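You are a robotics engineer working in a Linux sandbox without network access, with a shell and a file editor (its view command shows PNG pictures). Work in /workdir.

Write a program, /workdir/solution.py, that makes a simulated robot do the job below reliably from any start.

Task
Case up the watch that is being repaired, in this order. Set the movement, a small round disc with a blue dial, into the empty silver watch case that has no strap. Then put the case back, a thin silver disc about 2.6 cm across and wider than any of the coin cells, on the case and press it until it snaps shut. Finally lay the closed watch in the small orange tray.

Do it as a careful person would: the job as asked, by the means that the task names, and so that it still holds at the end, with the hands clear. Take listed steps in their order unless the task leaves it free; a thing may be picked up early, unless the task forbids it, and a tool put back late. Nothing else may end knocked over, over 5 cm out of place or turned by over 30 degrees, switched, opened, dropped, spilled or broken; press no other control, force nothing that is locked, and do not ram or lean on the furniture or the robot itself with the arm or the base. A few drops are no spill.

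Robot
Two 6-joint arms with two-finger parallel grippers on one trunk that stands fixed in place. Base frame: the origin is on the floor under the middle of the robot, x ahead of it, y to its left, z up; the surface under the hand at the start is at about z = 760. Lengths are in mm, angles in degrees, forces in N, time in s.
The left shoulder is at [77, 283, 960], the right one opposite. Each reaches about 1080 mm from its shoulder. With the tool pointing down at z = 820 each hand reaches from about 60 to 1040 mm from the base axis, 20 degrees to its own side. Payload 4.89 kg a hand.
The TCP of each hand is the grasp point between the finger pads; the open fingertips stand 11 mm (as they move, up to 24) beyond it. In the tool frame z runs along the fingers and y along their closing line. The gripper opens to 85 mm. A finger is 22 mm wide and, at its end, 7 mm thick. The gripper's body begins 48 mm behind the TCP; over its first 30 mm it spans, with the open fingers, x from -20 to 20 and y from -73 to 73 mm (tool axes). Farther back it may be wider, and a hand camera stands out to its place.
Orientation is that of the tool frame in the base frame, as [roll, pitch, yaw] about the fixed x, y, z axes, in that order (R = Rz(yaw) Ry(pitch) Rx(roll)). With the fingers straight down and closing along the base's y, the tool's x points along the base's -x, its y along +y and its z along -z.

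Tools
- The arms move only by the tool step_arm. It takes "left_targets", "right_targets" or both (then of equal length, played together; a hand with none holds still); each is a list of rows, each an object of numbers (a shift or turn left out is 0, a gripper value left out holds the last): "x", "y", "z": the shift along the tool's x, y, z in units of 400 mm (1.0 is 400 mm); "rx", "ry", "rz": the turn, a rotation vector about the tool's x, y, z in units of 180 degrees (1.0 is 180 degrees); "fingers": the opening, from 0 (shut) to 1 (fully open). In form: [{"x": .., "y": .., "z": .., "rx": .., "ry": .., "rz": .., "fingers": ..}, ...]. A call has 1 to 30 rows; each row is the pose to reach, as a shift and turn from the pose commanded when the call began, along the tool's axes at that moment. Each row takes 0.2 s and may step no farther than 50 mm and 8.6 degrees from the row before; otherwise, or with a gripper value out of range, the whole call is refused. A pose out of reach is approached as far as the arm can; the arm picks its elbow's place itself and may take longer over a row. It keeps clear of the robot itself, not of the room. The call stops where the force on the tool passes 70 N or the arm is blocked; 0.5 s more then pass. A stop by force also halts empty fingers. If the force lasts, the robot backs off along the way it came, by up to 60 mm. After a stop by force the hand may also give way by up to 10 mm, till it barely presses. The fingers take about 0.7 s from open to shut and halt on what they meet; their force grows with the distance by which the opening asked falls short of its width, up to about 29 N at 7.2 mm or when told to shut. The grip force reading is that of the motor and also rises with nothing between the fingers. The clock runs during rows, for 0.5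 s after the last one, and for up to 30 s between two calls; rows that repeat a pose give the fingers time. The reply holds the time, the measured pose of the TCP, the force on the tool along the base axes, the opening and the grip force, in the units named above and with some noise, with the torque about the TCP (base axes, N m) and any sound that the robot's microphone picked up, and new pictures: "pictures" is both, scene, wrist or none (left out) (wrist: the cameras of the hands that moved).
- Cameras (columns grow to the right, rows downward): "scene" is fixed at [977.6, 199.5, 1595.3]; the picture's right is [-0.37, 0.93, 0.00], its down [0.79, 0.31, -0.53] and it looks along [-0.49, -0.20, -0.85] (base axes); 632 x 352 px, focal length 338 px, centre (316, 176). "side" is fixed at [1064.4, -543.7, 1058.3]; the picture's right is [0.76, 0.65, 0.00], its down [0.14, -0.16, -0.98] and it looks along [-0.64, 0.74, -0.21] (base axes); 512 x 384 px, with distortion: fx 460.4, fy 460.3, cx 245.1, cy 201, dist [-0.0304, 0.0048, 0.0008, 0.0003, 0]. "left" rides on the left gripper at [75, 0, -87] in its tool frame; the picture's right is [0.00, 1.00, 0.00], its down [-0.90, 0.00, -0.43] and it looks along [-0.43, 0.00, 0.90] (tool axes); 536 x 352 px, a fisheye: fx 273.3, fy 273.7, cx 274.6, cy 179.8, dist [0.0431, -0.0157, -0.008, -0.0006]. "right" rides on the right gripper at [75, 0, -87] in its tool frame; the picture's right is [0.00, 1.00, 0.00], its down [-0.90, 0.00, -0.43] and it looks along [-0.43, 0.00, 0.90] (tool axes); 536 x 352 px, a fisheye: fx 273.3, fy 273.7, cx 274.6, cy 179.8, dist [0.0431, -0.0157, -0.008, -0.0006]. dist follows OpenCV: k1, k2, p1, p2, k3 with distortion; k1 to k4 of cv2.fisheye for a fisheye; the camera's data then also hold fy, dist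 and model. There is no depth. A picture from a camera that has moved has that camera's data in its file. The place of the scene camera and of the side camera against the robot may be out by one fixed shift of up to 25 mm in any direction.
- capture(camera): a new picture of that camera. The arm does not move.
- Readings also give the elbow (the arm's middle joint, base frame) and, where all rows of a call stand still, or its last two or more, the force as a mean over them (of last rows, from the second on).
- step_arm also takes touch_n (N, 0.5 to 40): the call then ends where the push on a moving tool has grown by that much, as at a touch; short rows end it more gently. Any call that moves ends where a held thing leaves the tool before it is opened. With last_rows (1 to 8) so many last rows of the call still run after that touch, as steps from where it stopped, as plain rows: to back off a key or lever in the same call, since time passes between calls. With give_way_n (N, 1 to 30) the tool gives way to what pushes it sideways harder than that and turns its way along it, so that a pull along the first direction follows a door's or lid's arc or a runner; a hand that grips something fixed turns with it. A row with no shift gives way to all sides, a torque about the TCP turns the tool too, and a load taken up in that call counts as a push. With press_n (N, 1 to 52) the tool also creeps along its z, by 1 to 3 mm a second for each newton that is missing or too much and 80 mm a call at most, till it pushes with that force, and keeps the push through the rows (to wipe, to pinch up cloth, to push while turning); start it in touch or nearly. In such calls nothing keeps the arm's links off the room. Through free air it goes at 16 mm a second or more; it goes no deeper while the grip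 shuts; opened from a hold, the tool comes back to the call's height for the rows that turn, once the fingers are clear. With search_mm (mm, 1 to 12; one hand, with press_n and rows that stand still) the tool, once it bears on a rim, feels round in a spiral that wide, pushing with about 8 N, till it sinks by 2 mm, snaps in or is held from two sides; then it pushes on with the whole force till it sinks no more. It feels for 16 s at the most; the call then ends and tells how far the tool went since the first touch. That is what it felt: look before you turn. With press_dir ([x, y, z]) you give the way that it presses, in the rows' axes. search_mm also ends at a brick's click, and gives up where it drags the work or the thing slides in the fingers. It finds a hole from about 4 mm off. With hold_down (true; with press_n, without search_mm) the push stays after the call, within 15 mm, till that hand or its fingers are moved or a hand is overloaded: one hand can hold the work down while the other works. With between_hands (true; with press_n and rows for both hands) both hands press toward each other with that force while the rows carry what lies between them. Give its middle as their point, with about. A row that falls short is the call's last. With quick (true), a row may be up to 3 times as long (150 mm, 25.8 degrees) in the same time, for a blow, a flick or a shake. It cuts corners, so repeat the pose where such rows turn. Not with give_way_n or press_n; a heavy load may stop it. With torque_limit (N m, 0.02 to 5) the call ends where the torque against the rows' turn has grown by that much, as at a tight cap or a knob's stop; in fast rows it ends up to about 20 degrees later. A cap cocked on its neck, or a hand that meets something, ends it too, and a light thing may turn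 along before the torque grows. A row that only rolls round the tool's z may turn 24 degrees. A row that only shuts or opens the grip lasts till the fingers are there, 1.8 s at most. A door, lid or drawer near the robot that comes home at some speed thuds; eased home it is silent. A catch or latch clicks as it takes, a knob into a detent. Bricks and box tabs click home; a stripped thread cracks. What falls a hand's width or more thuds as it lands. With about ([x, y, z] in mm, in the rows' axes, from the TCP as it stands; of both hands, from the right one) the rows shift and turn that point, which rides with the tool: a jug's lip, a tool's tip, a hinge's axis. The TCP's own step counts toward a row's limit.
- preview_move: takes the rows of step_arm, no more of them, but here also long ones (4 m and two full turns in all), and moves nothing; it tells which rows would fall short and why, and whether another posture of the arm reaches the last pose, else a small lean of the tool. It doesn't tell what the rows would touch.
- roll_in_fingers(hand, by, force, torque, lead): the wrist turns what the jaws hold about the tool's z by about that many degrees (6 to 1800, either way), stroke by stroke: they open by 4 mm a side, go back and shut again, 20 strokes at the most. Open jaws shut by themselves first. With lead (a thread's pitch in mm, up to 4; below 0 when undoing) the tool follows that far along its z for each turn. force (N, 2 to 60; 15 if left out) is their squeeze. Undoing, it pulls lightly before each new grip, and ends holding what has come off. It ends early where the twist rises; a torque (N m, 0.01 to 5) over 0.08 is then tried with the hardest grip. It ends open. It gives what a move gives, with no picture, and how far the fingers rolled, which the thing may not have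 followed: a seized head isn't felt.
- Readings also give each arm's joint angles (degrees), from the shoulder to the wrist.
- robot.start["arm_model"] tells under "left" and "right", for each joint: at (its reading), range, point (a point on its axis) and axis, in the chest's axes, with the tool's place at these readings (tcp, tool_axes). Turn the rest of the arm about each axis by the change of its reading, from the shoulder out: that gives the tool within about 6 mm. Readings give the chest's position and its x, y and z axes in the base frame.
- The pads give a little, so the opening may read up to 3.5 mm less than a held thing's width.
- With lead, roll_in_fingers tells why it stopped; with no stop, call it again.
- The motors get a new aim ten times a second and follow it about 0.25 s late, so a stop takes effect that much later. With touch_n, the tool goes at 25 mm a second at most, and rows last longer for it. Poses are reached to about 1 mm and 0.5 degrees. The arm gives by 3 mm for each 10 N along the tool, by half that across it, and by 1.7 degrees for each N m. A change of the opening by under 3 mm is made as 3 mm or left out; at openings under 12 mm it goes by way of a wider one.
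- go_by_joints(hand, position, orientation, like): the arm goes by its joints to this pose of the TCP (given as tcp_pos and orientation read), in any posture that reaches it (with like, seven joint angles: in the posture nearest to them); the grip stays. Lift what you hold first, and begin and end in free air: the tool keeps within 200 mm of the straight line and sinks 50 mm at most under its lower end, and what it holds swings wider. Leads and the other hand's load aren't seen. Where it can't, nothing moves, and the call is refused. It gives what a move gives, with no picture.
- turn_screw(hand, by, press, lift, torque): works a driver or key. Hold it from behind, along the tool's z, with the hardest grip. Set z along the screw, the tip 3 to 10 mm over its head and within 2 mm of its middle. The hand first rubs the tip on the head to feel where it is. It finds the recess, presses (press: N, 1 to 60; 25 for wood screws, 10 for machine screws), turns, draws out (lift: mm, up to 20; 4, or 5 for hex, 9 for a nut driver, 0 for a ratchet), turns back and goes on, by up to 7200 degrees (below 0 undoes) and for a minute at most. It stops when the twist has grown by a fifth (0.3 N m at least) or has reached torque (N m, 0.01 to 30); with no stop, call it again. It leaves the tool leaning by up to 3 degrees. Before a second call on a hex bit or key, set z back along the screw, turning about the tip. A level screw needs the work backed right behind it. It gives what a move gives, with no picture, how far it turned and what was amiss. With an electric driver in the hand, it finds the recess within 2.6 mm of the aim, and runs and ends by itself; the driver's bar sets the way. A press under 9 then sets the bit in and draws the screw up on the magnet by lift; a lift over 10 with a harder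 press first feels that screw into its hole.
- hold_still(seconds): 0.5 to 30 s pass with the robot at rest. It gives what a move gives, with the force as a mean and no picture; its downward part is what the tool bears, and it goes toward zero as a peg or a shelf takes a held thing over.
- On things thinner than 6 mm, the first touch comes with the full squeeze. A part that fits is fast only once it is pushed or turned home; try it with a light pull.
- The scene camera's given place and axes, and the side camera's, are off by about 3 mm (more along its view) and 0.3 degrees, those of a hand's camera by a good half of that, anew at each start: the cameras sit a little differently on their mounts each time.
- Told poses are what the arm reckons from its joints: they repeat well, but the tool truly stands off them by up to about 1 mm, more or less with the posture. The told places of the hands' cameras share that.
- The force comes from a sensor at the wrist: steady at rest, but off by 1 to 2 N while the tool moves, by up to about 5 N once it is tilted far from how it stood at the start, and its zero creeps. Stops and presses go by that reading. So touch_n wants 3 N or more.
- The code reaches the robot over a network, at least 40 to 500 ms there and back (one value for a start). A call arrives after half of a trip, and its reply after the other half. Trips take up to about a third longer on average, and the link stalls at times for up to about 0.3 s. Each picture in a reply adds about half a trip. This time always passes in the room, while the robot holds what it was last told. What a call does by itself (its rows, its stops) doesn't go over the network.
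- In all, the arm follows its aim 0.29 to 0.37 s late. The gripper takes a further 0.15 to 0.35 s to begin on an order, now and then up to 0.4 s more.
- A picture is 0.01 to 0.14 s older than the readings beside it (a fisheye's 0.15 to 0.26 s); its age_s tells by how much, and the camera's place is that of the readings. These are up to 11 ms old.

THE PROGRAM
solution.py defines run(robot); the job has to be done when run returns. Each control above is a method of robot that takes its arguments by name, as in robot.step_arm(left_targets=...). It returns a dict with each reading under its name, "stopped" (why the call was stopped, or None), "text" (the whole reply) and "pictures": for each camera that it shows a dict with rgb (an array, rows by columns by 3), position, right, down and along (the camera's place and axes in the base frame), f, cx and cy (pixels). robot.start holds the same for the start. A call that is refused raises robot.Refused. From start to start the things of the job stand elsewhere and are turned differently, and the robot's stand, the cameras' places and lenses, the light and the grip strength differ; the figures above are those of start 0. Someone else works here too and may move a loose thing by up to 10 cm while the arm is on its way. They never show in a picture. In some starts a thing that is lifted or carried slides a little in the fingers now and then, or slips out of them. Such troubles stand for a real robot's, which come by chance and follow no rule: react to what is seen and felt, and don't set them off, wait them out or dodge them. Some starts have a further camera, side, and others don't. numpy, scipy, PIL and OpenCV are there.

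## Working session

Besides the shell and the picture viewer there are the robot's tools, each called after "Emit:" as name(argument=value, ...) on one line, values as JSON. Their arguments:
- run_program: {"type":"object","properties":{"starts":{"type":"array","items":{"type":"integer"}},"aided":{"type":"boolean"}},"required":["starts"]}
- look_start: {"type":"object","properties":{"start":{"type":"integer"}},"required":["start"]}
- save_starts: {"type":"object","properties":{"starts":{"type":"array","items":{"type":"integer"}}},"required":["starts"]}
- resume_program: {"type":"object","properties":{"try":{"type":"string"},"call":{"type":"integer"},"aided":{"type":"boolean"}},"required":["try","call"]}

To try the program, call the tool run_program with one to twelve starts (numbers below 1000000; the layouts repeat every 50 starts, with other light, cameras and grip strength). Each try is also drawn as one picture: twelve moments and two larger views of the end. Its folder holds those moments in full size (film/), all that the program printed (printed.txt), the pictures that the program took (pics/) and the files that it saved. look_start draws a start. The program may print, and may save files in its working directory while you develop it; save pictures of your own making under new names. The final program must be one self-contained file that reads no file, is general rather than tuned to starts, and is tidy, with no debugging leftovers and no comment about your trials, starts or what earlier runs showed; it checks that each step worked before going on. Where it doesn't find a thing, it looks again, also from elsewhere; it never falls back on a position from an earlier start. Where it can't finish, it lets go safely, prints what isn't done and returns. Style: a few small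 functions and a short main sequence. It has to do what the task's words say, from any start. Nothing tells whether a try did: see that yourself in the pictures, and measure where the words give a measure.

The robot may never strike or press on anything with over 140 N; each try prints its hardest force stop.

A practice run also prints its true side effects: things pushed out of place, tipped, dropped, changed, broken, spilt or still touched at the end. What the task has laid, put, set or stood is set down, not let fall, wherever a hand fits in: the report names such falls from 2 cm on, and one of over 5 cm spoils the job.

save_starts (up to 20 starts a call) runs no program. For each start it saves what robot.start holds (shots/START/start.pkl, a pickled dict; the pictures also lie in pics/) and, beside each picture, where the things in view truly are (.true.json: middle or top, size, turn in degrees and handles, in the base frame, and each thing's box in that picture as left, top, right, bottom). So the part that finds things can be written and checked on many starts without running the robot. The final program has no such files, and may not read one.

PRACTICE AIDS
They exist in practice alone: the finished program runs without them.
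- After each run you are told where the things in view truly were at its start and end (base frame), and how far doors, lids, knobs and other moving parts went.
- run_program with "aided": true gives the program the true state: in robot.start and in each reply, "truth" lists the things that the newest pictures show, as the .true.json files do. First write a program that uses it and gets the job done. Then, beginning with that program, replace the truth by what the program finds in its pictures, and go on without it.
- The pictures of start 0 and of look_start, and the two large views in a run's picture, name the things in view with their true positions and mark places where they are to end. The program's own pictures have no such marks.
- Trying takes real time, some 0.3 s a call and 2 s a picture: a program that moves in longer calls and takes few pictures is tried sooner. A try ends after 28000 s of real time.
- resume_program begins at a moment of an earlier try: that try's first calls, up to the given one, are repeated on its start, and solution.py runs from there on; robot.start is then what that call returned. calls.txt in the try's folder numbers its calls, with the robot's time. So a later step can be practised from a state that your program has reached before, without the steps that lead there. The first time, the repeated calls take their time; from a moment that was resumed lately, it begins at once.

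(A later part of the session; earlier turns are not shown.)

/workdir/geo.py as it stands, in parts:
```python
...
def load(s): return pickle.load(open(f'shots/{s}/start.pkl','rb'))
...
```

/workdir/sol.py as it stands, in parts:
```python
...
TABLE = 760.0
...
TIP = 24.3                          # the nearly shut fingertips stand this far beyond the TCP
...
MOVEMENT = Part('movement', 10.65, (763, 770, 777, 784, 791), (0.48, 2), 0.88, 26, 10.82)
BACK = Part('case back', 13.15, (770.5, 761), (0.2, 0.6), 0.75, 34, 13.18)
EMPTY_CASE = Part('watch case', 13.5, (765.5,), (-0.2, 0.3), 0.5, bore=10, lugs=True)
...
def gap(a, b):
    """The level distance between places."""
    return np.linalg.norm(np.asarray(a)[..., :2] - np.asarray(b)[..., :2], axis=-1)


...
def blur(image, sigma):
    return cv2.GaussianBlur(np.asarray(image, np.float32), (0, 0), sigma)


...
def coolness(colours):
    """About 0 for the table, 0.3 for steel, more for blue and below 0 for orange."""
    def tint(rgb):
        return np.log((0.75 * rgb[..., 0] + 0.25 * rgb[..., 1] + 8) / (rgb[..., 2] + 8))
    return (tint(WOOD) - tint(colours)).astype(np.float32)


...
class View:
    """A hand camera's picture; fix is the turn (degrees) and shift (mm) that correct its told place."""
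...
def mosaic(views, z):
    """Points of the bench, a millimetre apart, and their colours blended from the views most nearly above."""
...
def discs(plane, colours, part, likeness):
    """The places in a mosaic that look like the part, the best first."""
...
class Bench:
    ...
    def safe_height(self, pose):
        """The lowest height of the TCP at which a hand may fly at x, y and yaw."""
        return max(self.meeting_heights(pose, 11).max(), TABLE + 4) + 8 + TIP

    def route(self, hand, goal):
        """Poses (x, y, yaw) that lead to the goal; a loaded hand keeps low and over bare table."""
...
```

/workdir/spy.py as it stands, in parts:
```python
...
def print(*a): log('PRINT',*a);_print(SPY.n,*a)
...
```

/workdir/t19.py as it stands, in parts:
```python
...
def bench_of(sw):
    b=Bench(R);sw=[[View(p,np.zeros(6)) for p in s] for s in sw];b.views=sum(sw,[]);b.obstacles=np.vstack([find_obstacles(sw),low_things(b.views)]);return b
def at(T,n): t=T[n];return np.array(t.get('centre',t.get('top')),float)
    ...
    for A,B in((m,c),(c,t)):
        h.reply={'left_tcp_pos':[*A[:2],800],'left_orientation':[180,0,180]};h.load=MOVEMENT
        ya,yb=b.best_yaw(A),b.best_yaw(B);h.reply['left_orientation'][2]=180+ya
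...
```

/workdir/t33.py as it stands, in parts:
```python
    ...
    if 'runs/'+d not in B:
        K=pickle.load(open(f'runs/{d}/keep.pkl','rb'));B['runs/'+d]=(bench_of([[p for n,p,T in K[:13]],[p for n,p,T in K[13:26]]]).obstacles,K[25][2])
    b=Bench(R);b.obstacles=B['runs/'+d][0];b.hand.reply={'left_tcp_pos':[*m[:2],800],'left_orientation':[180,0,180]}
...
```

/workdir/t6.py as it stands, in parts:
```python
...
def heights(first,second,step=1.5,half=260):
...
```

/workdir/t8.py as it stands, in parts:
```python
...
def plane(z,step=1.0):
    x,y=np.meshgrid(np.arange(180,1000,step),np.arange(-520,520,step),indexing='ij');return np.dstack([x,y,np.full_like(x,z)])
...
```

```bash
cd /workdir; grep -v fit_circle runs/049_start18/log.txt | cut -c1-190 | head -60; python3 - <<'E'
import pickle
for s in (18,21):
    K=pickle.load(open(f'/workdir/runs/049_start{s}/keep.pkl','rb'));print([ (n,[int(x) for x in p['position']]) for n,p,T in K][24:52])
E
```

```text
87 candidates movement 26 [[806.0, 5.0]]
87 candidates watch case 26 [[465.0, 171.0], [825.0, -419.0]]
111 fit_camera [-0.17  0.14 -0.04 -0.47  1.57 -0.99]
116 recognise watch case [466.93 171.89 765.5 ] [h case [468.0, 172.0, 763.0] y-3.0 t0]
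120 recognise watch case [466.92 171.89 765.5 ] [h case [468.0, 172.0, 763.0] y-3.0 t0]
120 inspect_disc left watch case guess [465. 171.] axis,yaw (-2, np.int64(0)) hand [506.9 171.8 809.5] [-179.9, 0.2, -180.0]
125 recognise movement [808.32   4.72 763.  ] [vement [809.0, 5.0, 762.0] y-133.0 t0]
129 recognise movement [808.05   4.52 763.  ] [vement [809.0, 5.0, 762.0] y-133.0 t0]
129 inspect_disc left movement guess [806.   5.] axis,yaw (-26, np.int64(-20)) hand [845.4  -8.8 806.7] [-179.9, 0.0, 160.0]
134 touch 760.13 at [807.9   4.1 784.1] off [-0.15 -0.42]
136 pick movement w20.8 hang 21.4
138 follow 25 poses from [808.   5. 806. -20.] to [497. 172. 806.   0.] top 37
140 recognise watch case [466.96 172.14 765.5 ] [h case [468.0, 172.0, 763.0] y-3.0 t0]
144 recognise watch case [466.89 171.85 765.5 ] [h case [468.0, 172.0, 763.0] y-3.0 t0]
144 inspect_disc left watch case guess [466.91 171.85] axis,yaw (-2, np.int64(0)) hand [507.5 171.8 802.7] [-180.0, 0.2, -179.8]
147 touch 778.41 at [466.7 171.7 802.2] off [0.03 0.12]
152 settle [ 0.23  0.02 -0.01]
154 put_on_case [-180.0, 0.2, -179.8]
158 recognise watch case [466.83 171.77 766.  ] [h case [468.0, 172.0, 763.0] y-3.0 t0]
158 recognise watch case [466.71 171.14 766.  ] [h case [468.0, 172.0, 763.0] y-3.0 t0]
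158 lies_right True [h case [468.0, 172.0, 763.0] y-3.0 t0] [vement [468.0, 171.0, 765.0] y-112.0 t8] [e back [365.0, 170.0, 771.0] y90.0 t0]
158 candidates case back 26 [[363.0, 169.0], [793.0, -306.0], [802.0, 8.0]]
162 recognise case back [363.8  169.89 770.5 ] [e back [365.0, 170.0, 771.0] y90.0 t0]
166 recognise case back [364.18 169.56 770.5 ] [e back [365.0, 170.0, 771.0] y90.0 t0]
166 inspect_disc left case back guess [363. 169.] axis,yaw (68, np.int64(40)) hand [394.4 195.7 814.9] [-179.9, -0.2, -139.7]
173 touch 759.25 at [364.1 169.3 783.4] off [-0.08 -0.26]
176 pick case back w26.0 hang 17.9
178 follow 10 poses from [365. 170. 809.  40.] to [497. 172. 815.   0.] top 31
181 recognise watch case [466.71 171.32 766.  ] [h case [468.0, 172.0, 763.0] y-3.0 t0]
185 recognise watch case [466.65 171.24 766.  ] [h case [468.0, 172.0, 763.0] y-3.0 t0]
185 inspect_disc left watch case guess [466.88 171.85] axis,yaw (-4, np.int64(-5)) hand [506.3 168.4 802.8] [-179.8, 0.1, 175.2]
188 touch 778.01 at [468.2 171.6 801.8] off [-0.29 -0.07]
199 settle [ 0.11 -0.17 -0.11]
201 put_on_case [-179.8, 0.1, 174.7]
205 recognise watch case [467.16 171.98 766.  ] [h case [468.0, 172.0, 763.0] y-3.0 t0]
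205 lies_right True [h case [468.0, 172.0, 763.0] y-3.0 t0] [vement [468.0, 171.0, 765.0] y-112.0 t9] [e back [468.0, 172.0, 769.0] y39.0 t0]
209 recognise watch case [467.22 171.94 766.  ] [h case [468.0, 172.0, 763.0] y-3.0 t0]
213 recognise watch case [467.27 171.79 766.  ] [h case [468.0, 172.0, 763.0] y-3.0 t0]
213 inspect_disc left watch case guess [466.88 171.75] axis,yaw (-2, np.int64(-5)) hand [506.6 168.4 810.3] [-179.7, 0.1, 175.2]
219 touch 769.43 at [467.8 172.  793.4] off [0.44 0.05]
220 step press {'press_n': 20} [-1.7, 0.4, 18.9] [468.3 171.9 792.9]
221 step press {'press_n': 30} [-4.4, 1.6, 32.5] [468.6 171.6 792.7]
222 step press {'press_n': 38} [-3.2, 1.4, 37.1] [469.  171.3 792.6]
223 !! None ['heard: snap'] [469.0, 171.4, 791.9] [729.2, -440.0, 1100.0]
223 step press {'press_n': 45} [-4.8, 1.9, 45.0] [469.  171.4 791.9]
224 step press {'press_n': 52} [-6.8, 2.5, 53.4] [469.  171.4 791.9]
231 touch 768.37 at [466.9 171.9 792.1] off [-0.46 -0.05]
232 candidates orange tray 26 [[441.0, -287.0]]
237 inspect_tray (array([ 441.75, -286.25]), 45.0, np.int64(45)) [s tray [443.0, -286.0, 763.0] y138.0 tNone]
237 tray_holds_watch False
242 recognise watch case [466.88 171.44 766.  ] [h case [468.0, 172.0, 763.0] y-2.0 t0]
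246 recognise watch case [466.77 171.28 766.  ] [h case [468.0, 172.0, 763.0] y-2.0 t0]
246 inspect_disc left watch case guess [467.36 171.95] axis,yaw (-2, np.int64(-10)) hand [506.5 163.7 810.1] [179.6, 0.1, 170.1]
250 touch 777.42 at [466.5 170.8 801.3] off [-0.25 -0.57]
252 PRINT Trouble: the fingers missed the watch case.
259 inspect_tray (array([ 441.5, -286.5]), 45.0, np.int64(45)) [s tray [443.0, -286.0, 763.0] y138.0 tNone]
259 tray_holds_watch False
264 recognise watch case [467.04 171.5  766.  ] [h case [468.0, 172.0, 763.0] y-2.0 t0]
268 recognise watch case [466.87 171.6  766.  ] [h case [468.0, 172.0, 763.0] y-2.0 t0]
268 inspect_disc left watch case guess [466.75 171.37] axis,yaw (-2, np.int64(-10)) hand [506.2 165.  809.8] [-179.9, -0.1, 170.1]
[(84, [234, 194, 1146]), (87, [183, 160, 1146]), (91, [290, -33, 917]), (94, [327, 31, 916]), (97, [327, -98, 916]), (100, [239, -34, 916]), (103, [289, 16, 916]), (107, [259, -3, 891]), (111, [269, -34, 985]), (116, [417, 170, 916]), (120, [430, 172, 895]), (125, [760, 5, 916]), (129, [773, 17, 893]), (140, [421, 172, 892]), (144, [431, 172, 888]), (158, [435, 172, 896]), (162, [317, 169, 916]), (166, [336, 147, 901]), (181, [420, 172, 893]), (185, [430, 175, 888]), (205, [436, 174, 896]), (209, [422, 175, 915]), (213, [430, 175, 896]), (237, [412, -280, 932]), (242, [421, 175, 916]), (246, [431, 176, 896]), (259, [411, -281, 932]), (264, [422, 180, 917])]
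[(84, [235, 194, 1146]), (87, [184, 162, 1147]), (91, [290, 41, 917]), (94, [328, 106, 916]), (97, [328, -24, 916]), (100, [240, 40, 916]), (103, [290, 90, 916]), (107, [261, 71, 890]), (111, [270, 41, 985]), (116, [265, -143, 916]), (120, [303, -107, 895]), (125, [779, 72, 916]), (129, [787, 68, 893]), (141, [301, -96, 895]), (144, [302, -108, 895]), (168, [304, -111, 896]), (173, [354, 213, 916]), (177, [362, 205, 901]), (191, [300, -96, 895]), (194, [302, -107, 895]), (213, [303, -112, 897]), (217, [301, -97, 915]), (221, [305, -107, 895]), (256, [392, -92, 931]), (260, [303, -97, 916]), (264, [302, -109, 896]), (276, [329, -139, 896]), (287, [372, -127, 930])]
```

View /workdir/runs/049_start18/film.png

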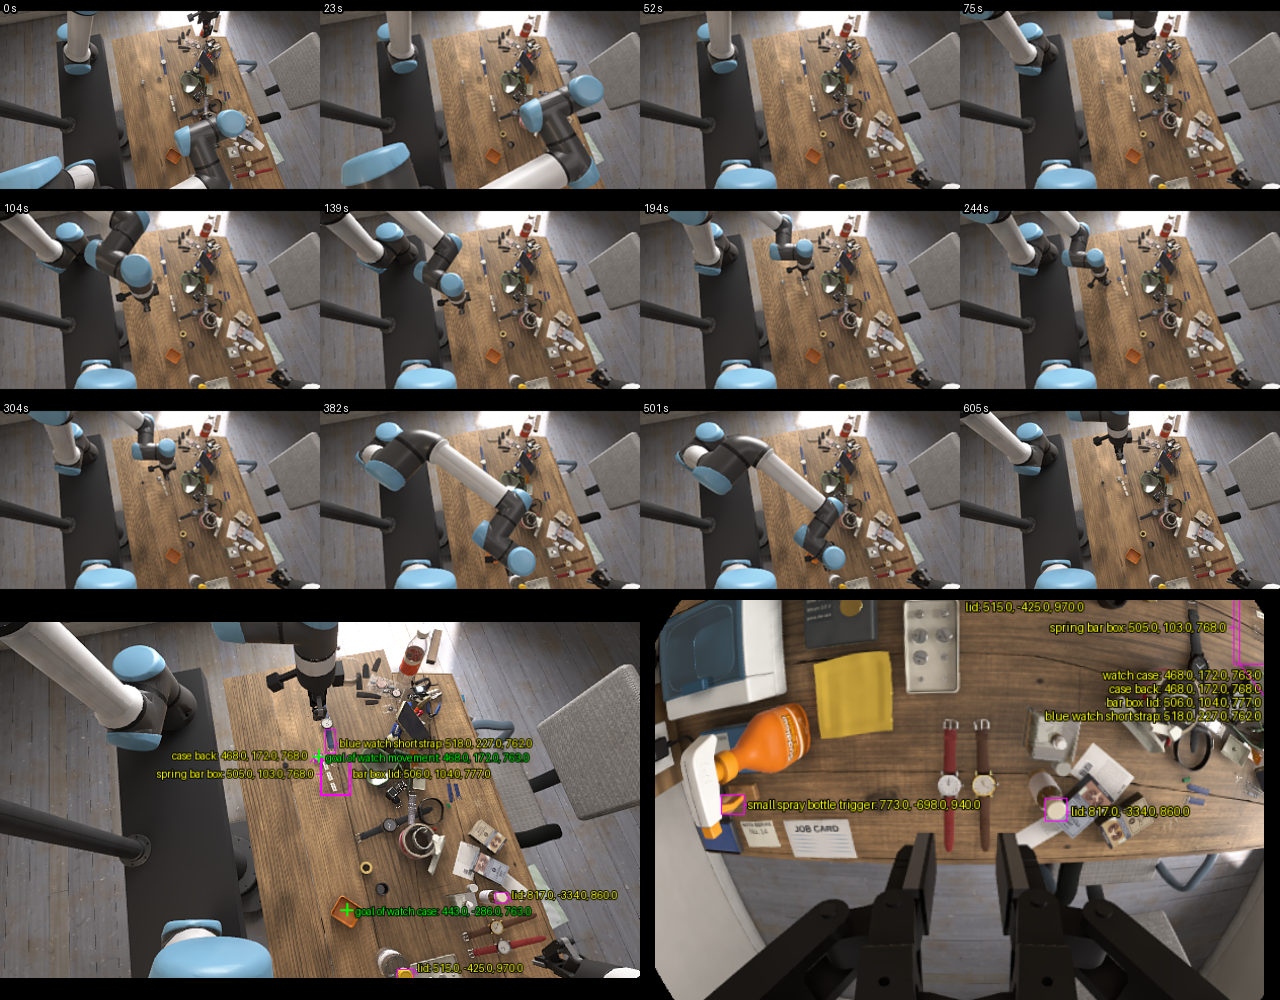

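```bash
cd /workdir; cat > t39.py <<'E'
from t19 import *
ims=[]
for d,A,B,ya,yb in (('049_start18',[808,5],[497,172],-20,0),('049_start21',[819,52],[330,-120],-20,-70)):
    K=pickle.load(open(f'runs/{d}/keep.pkl','rb'))
    b=bench_of([[p for n,p,T in K[:13]],[p for n,p,T in K[13:26]]]);h=b.hands[1]
    k=3;pl,col=mosaic(b.views,770);im=cv2.resize(np.uint8(np.clip(col[...,::-1],0,255)),None,fx=k,fy=k,interpolation=cv2.INTER_CUBIC)
    px=lambda p:(int((p[1]+520)*k),int((p[0]-220)*k))
    for p in b.obstacles: cv2.circle(im,px(p),2,(0,255,0) if p[2]==770 else (0,255,255) if p[2]<779 else (0,0,255),-1)
    h.reply={'left_tcp_pos':[*A,800],'left_orientation':[180,0,180+ya]};h.load=MOVEMENT
    P=b.route(h,np.r_[B,yb]);H=np.array([b.safe_height(p) for p in P])-TIP-TABLE
    for p,z in zip(P,H): cv2.putText(im,f'{z:.0f}',px(p),0,0.6,(255,255,255),2)
    ims.append(im[(400-220)*k:(700-220)*k,(520-100)*k:(520+200)*k])
cv2.imwrite('v/a.png',np.hstack(ims))
E
python3 t39.py
```

```text
(no output)
```

View /workdir/v/a.png

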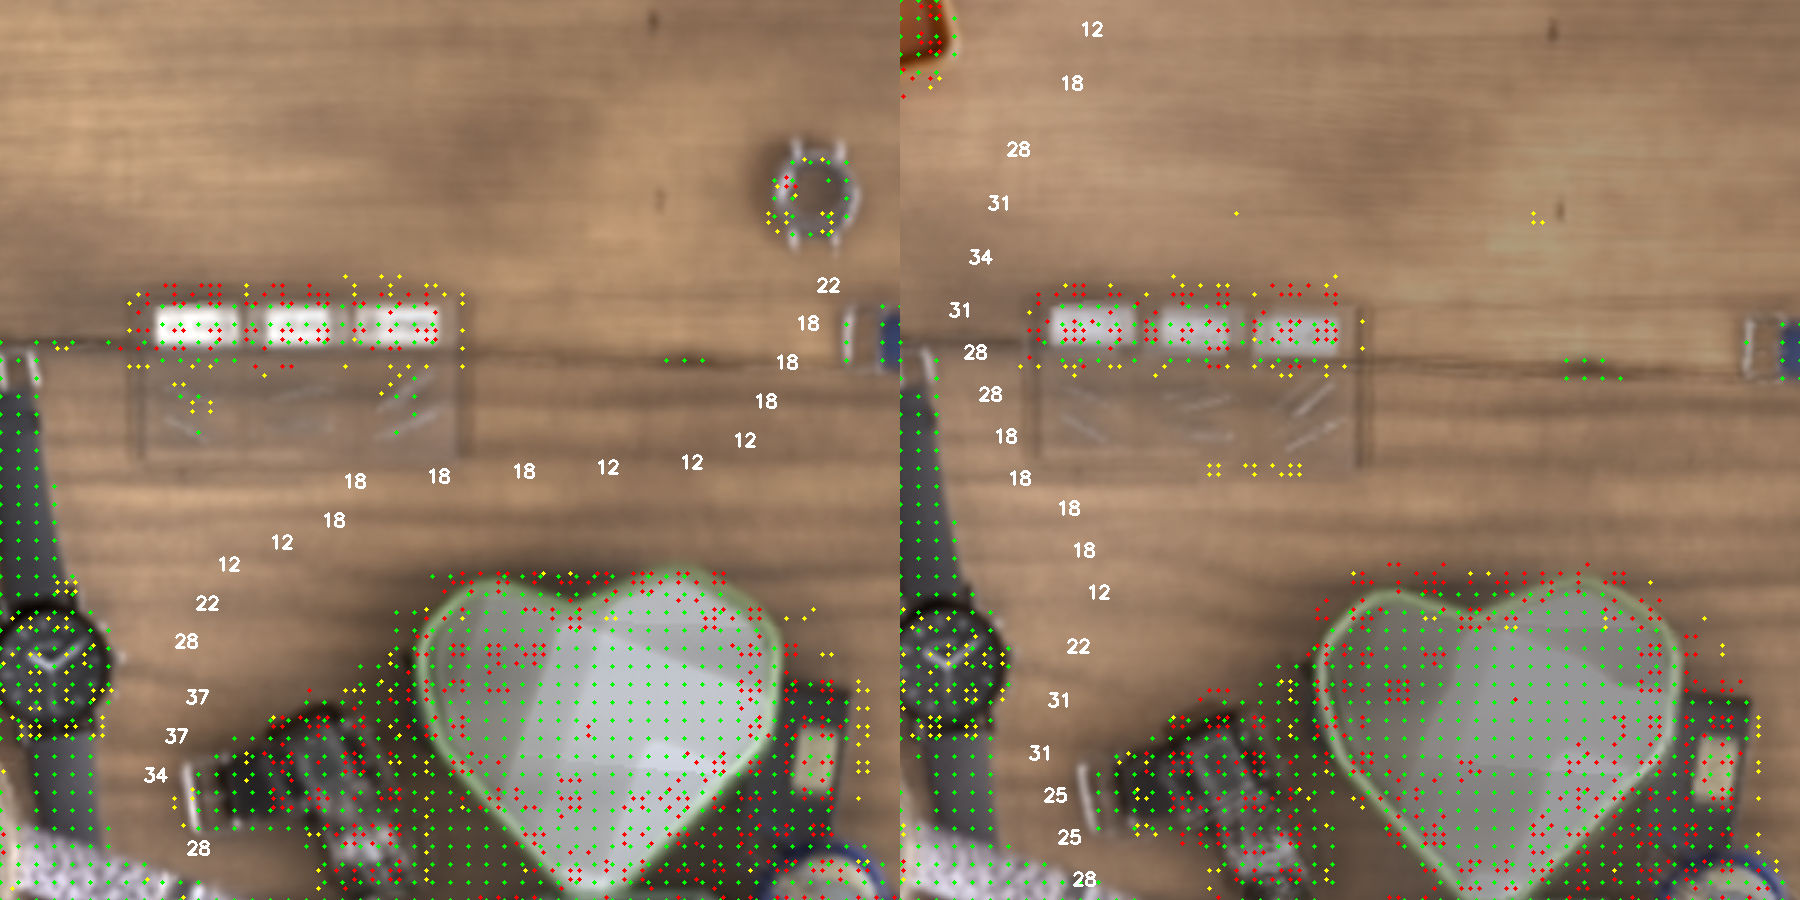

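```bash
cd /workdir; cat > t40.py <<'E'
from t19 import *
K=pickle.load(open(f'runs/049_start25/keep.pkl','rb'))
ims=[]
for s in range(3):
    views=[View(p,np.zeros(6)) for n,p,T in K[26*s:26*s+26]]
    pl,col=mosaic(views,763)
    for l in np.arange(1,0.2,-0.02):
        c=[c for c in discs(pl,col,MOVEMENT._replace(coolness=(-1,3)),l) if gap(c,[812,52])<12]
        if c: print(s,l,c,blur(coolness(col),4)[int(c[0][0]-220),int(c[0][1]+520)],np.array(discs(pl,col,MOVEMENT,l)).tolist());break
    ims.append(cv2.resize(np.uint8(np.clip(col[812-220-70:812-220+70,572-70:572+70,::-1],0,255)),None,fx=3,fy=3,interpolation=cv2.INTER_CUBIC))
K=pickle.load(open(f'runs/049_start27/keep.pkl','rb'));print([n for n,p,T in K][-4:])
ims.append(cv2.resize(K[-1][1]['rgb'][20:200,185:365,::-1],(420,420),interpolation=cv2.INTER_CUBIC))
cv2.imwrite('v/a.png',np.hstack(ims))
E
python3 t40.py; tail -12 runs/049_start27/log.txt | cut -c1-200
```

```text
0 0.8399999999999999 [array([811.,  51.])] 0.63196266 [[811.0, 51.0]]
1 0.8599999999999999 [array([811.,  51.])] 0.6276199 [[811.0, 51.0]]
2 0.8599999999999999 [array([812.,  51.])] 0.7445078 [[812.0, 51.0]]
[229, 233, 237, 254]
237 fit_circle   z776.0 R13.75 -> [280.08  36.4 ] r13.10 sh0.87
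237 recognise watch case [282.82  36.8  766.  ] [h case [284.0, 37.0, 763.0] y178.0 t0]
237 fit_circle   z765.5 R13.5 -> [282.87  36.87] r13.90 sh0.83
237 inspect_disc left watch case guess [282.3   36.97] axis,yaw (-2, np.int64(0)) hand [322.6  36.2 809.8] [179.9, 0.1, -180.0]
243 touch 758.12 at [282.9  36.6 782.3] off [ 0.03 -0.27]
246 pick watch case w27.1 hang 17.6
248 !! stopped in row 8 (left hand): the held thing left the tool; the commanded pose is now the  [] [394.3, 47.9, 810.3] [728.4, -441.8, 1100.5]
249 PRINT Trouble: the watch case slipped out of the fingers.
254 inspect_tray (array([395.,  49.]), 45.0, np.int64(45)) [s tray [396.0, 49.0, 763.0] y139.0 tNone]
254 tray_holds_watch True
255 PRINT The closed watch lies in the tray.
255 cpu 15 [e back [390.0, 42.0, 776.0] y145.0 t22] [s tray [396.0, 49.0, 763.0] y139.0 tNone] [h case [389.0, 41.0, 772.0] y-135.0 t22] [vement [389.0, 41.0, 773.0] y152.0 t20]
```

View /workdir/v/a.png

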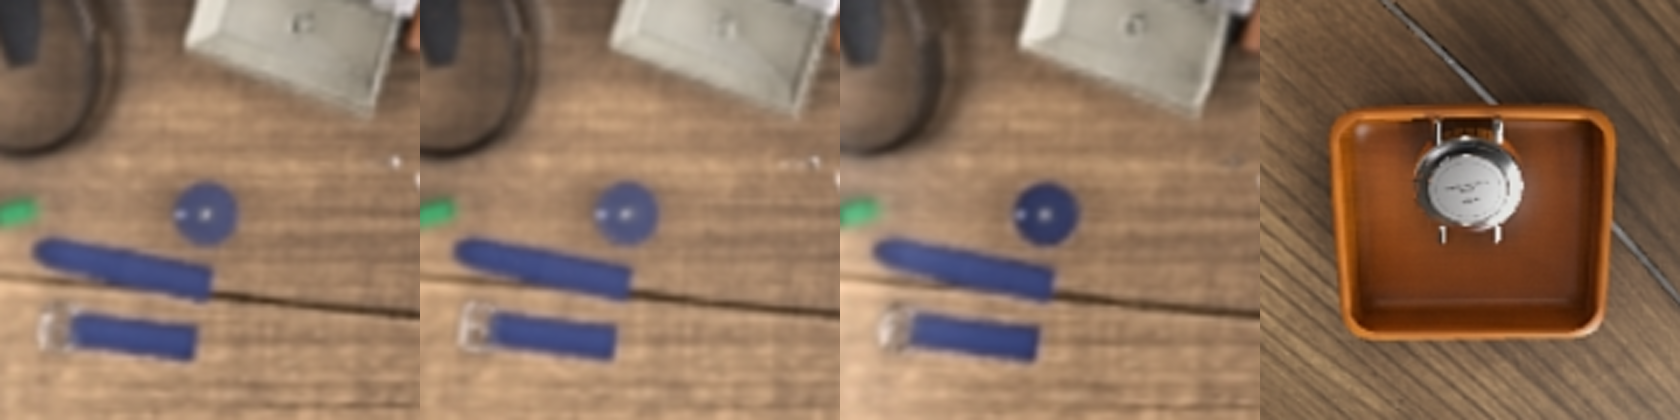

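```bash
cd /workdir; cat > t41.py <<'E'
from t19 import *
from multiprocessing import Pool
def scored(plane,colours,part,size,t):
    def mean(image, kernel): return cv2.filter2D(image, -1, np.float32(kernel / window.sum()))
    radius = np.hypot(*np.mgrid[-size:size + 1, -size:size + 1]);window = radius <= size
    shape = blur((radius >= part.bore) & (radius < part.radius), 1.5)
    shape = (shape - shape[window].mean()) * window / shape[window].std()
    cool = coolness(colours)
    score = mean(cool, shape) / np.sqrt(mean(cool ** 2, window) - mean(cool, window) ** 2 + 0.03 ** 2)
    middle = blur(cool, 4);s0=score.copy()
    score[(middle < part.coolness[0]) | (middle > part.coolness[1])] = 0
    near=gap(plane,t)<10;i=np.argmax(s0*near);tr=score[near].max();score[gap(plane,t)<25]=0;j=score.argmax()
    return f'{tr:.2f}({middle.flat[i]:.2f})/{score.max():.2f}@{int(plane.reshape(-1,3)[j,0])},{int(plane.reshape(-1,3)[j,1])}'
def one(d):
    try: K=pickle.load(open(f'{d}/keep.pkl','rb'))
    except Exception: return
    if len(K)<26 or K[0][0]>12 or K[25][1]['position'][2]<1100: return
    views=[View(p,np.zeros(6)) for n,p,T in K[:26]];T=K[25][2];o=d[5:].ljust(12)
    for part,n,ex in((MOVEMENT,'watch movement',(12,6)),(BACK,'case back',(12,)),(EMPTY_CASE,'watch case',(12,))):
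        pl,col=mosaic(views,part.heights[0]);o+=' | '+' '.join(scored(pl,col,part,int(part.radius)+e,at(T,n)) for e in ex)
    return o
if __name__=='__main__':
    D={}
    for d in sorted(glob.glob('runs/0[2-9][0-9]_*')): 
        if d[5:8] in('023','024','033','034','039','044','045','049') or d[5:8]>'049': D[d.split('start')[1]]=d
    for o in Pool(4).map(one,D.values()):
        if o: print(o)
E
nproc; python3 t41.py
```

```text
2
023_start3   | 0.98(0.68)/0.76@761,256 0.98(0.68)/0.78@761,257 | 0.97(0.37)/0.87@794,-306 | 0.82(0.10)/0.51@825,-419
044_start10  | 0.98(0.66)/0.81@764,381 0.98(0.66)/0.75@716,300 | 0.94(0.35)/0.83@552,-152 | 0.73(0.23)/0.53@827,-316
044_start13  | 0.97(0.71)/0.69@514,155 0.97(0.71)/0.74@514,155 | 0.96(0.38)/0.83@793,-358 | 0.80(0.15)/0.49@724,237
039_start17  | 0.98(0.65)/0.69@563,205 0.98(0.65)/0.73@563,204 | 0.96(0.39)/0.90@861,29 | 0.82(0.17)/0.51@600,-255
039_start20  | 0.98(0.82)/0.82@767,316 0.97(0.82)/0.79@767,316 | 0.96(0.36)/0.87@794,-260 | 0.80(0.13)/0.60@825,-373
044_start26  | 0.98(0.70)/0.70@761,247 0.97(0.70)/0.75@719,197 | 0.97(0.40)/0.87@795,-308 | 0.79(0.09)/0.49@552,-259
044_start35  | 0.97(0.60)/0.79@831,384 0.98(0.60)/0.78@832,384 | 0.93(0.37)/0.89@864,158 | 0.76(0.10)/0.48@874,-318
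039_start4   | 0.98(0.65)/0.83@764,384 0.98(0.65)/0.79@764,384 | 0.95(0.36)/0.83@549,-152 | 0.81(0.10)/0.57@825,-318
039_start54  | 0.98(0.61)/0.82@765,383 0.98(0.61)/0.77@765,383 | 0.94(0.36)/0.86@814,156 | 0.80(0.09)/0.50@819,-233
033_start1   | 0.98(0.66)/0.82@764,324 0.99(0.66)/0.79@764,324 | 0.96(0.37)/0.87@794,-253 | 0.83(0.16)/0.55@826,-366
039_start11  | 0.98(0.63)/0.85@832,320 0.98(0.63)/0.85@833,319 | 0.96(0.38)/0.84@845,-255 | 0.80(0.06)/0.59@877,-368
039_start32  | 0.99(0.58)/0.85@765,385 0.99(0.58)/0.81@765,385 | 0.94(0.35)/0.91@798,128 | 0.78(0.13)/0.56@826,-317
039_start37  | 0.98(0.66)/0.83@763,318 0.98(0.66)/0.80@763,318 | 0.97(0.37)/0.86@795,-254 | 0.82(0.13)/0.59@826,-365
044_start70  | 0.98(0.83)/0.82@763,322 0.97(0.83)/0.78@764,322 | 0.96(0.37)/0.87@793,-254 | 0.82(0.11)/0.52@824,-366
044_start76  | 0.98(0.71)/0.76@761,251 0.97(0.71)/0.76@762,251 | 0.97(0.39)/0.85@795,-304 | 0.80(0.17)/0.58@826,-417
045_start12  | 0.98(0.66)/0.75@758,251 0.98(0.66)/0.74@759,251 | 0.96(0.40)/0.87@791,-306 | 0.83(0.15)/0.49@823,-418
049_start14  | 0.98(0.55)/0.80@830,321 0.98(0.55)/0.80@831,320 | 0.97(0.36)/0.89@865,111 | 0.84(0.08)/0.52@878,-369
045_start16  | 0.97(0.67)/0.70@568,200 0.97(0.67)/0.73@568,200 | 0.97(0.39)/0.85@844,-304 | 0.72(0.06)/0.49@875,-416
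045_start19  | 0.98(0.63)/0.70@759,253 0.98(0.63)/0.74@514,206 | 0.97(0.40)/0.88@814,60 | 0.78(0.11)/0.51@819,-420
045_start2   | 0.98(0.67)/0.77@763,321 0.98(0.67)/0.75@763,321 | 0.95(0.37)/0.86@791,-254 | 0.80(0.12)/0.43@546,-203
045_start5   | 0.98(0.65)/0.70@518,203 0.98(0.65)/0.74@517,202 | 0.97(0.40)/0.86@793,-308 | 0.84(0.13)/0.56@825,-422
045_start6   | 0.99(0.66)/0.82@763,319 0.98(0.66)/0.79@763,319 | 0.96(0.38)/0.85@795,-253 | 0.83(0.13)/0.61@827,-366
049_start8   | 0.98(0.61)/0.82@767,383 0.98(0.61)/0.78@767,383 | 0.93(0.36)/0.90@815,144 | 0.75(0.15)/0.56@822,-318
049_start18  | 0.97(0.72)/0.71@758,252 0.98(0.72)/0.74@514,204 | 0.97(0.40)/0.87@793,-306 | 0.82(0.12)/0.51@825,-419
049_start21  | 0.98(0.57)/0.72@762,253 0.98(0.57)/0.74@517,204 | 0.97(0.38)/0.91@818,53 | 0.80(0.15)/0.56@525,-188
049_start22  | 0.98(0.66)/0.69@518,152 0.98(0.66)/0.73@518,152 | 0.97(0.37)/0.84@794,-357 | 0.84(0.11)/0.49@550,-307
049_start23  | 0.98(0.65)/0.84@768,381 0.98(0.65)/0.81@768,381 | 0.93(0.36)/0.85@770,433 | 0.85(0.12)/0.44@520,133
049_start25  | 0.86(0.63)/0.82@764,319 0.98(0.64)/0.78@764,319 | 0.96(0.37)/0.85@794,-254 | 0.82(0.09)/0.61@826,-366
049_start27  | 0.98(0.65)/0.82@765,320 0.98(0.65)/0.79@765,320 | 0.96(0.37)/0.87@796,-254 | 0.79(0.11)/0.54@827,-366
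```

```bash
cd /workdir; sed -i "s/(12,6)),(BACK,'case back',(12,)),(EMPTY_CASE,'watch case',(12,))/(7,)),(BACK,'case back',(7,)),(EMPTY_CASE,'watch case',(7,))/" t41.py; python3 t41.py | sed -E 's/\([0-9.]+\)//g; s/@[-0-9,]+//g' | paste - - 
```

```text
023_start3   | 0.98/0.79 | 0.97/0.88 | 0.81/0.50	044_start10  | 0.98/0.76 | 0.93/0.93 | 0.69/0.52
044_start13  | 0.97/0.73 | 0.96/0.84 | 0.79/0.44	039_start17  | 0.98/0.73 | 0.97/0.88 | 0.80/0.47
039_start20  | 0.97/0.81 | 0.96/0.92 | 0.78/0.55	044_start26  | 0.98/0.74 | 0.97/0.90 | 0.76/0.49
044_start35  | 0.98/0.79 | 0.92/0.89 | 0.73/0.49	039_start4   | 0.99/0.81 | 0.95/0.94 | 0.79/0.54
039_start54  | 0.99/0.79 | 0.93/0.95 | 0.78/0.43	033_start1   | 0.99/0.80 | 0.96/0.93 | 0.82/0.53
039_start11  | 0.98/0.85 | 0.96/0.91 | 0.77/0.53	039_start32  | 0.99/0.83 | 0.94/0.94 | 0.75/0.53
039_start37  | 0.99/0.82 | 0.97/0.94 | 0.81/0.54	044_start70  | 0.97/0.80 | 0.96/0.94 | 0.80/0.52
044_start76  | 0.98/0.78 | 0.97/0.87 | 0.78/0.53	045_start12  | 0.98/0.76 | 0.96/0.88 | 0.81/0.49
049_start14  | 0.98/0.81 | 0.96/0.91 | 0.83/0.50	045_start16  | 0.97/0.73 | 0.97/0.86 | 0.68/0.48
045_start19  | 0.98/0.73 | 0.97/0.91 | 0.75/0.45	045_start2   | 0.98/0.76 | 0.95/0.93 | 0.77/0.42
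045_start5   | 0.98/0.73 | 0.97/0.88 | 0.82/0.53	045_start6   | 0.99/0.81 | 0.96/0.92 | 0.82/0.55
049_start8   | 0.98/0.80 | 0.92/0.93 | 0.71/0.49	049_start18  | 0.98/0.73 | 0.97/0.88 | 0.80/0.50
049_start21  | 0.98/0.73 | 0.97/0.90 | 0.78/0.52	049_start22  | 0.98/0.72 | 0.97/0.84 | 0.83/0.44
049_start23  | 0.98/0.83 | 0.93/0.94 | 0.83/0.43	049_start25  | 0.98/0.80 | 0.96/0.93 | 0.80/0.55
049_start27  | 0.98/0.80 | 0.96/0.93 | 0.76/0.52	
```

```bash
cd /workdir; cat > t42.py <<'E'
from t19 import *
d=sys.argv[1]
K=pickle.load(open(f'runs/{d}/keep.pkl','rb'))
b=bench_of([[p for n,p,T in K[:13]],[p for n,p,T in K[13:26]]]);h=b.hands[1]
k=1.8;pl,col=mosaic(b.views,770);im=cv2.resize(np.uint8(np.clip(col[...,::-1],0,255)),None,fx=k,fy=k,interpolation=cv2.INTER_CUBIC)
px=lambda p:(int((p[1]+520)*k),int((p[0]-220)*k))
for p in b.obstacles[np.argsort(b.obstacles[:,2])]:
    if p[2]>776: cv2.circle(im,px(p),1,(0,255,255) if p[2]<785 else (0,128,255) if p[2]<800 else (0,0,255) if p[2]<850 else (255,0,255),-1)
cv2.imwrite('v/a.png',im[int(230*k):int(720*k)])
E
python3 t42.py 049_start18
```

```text
(no output)
```

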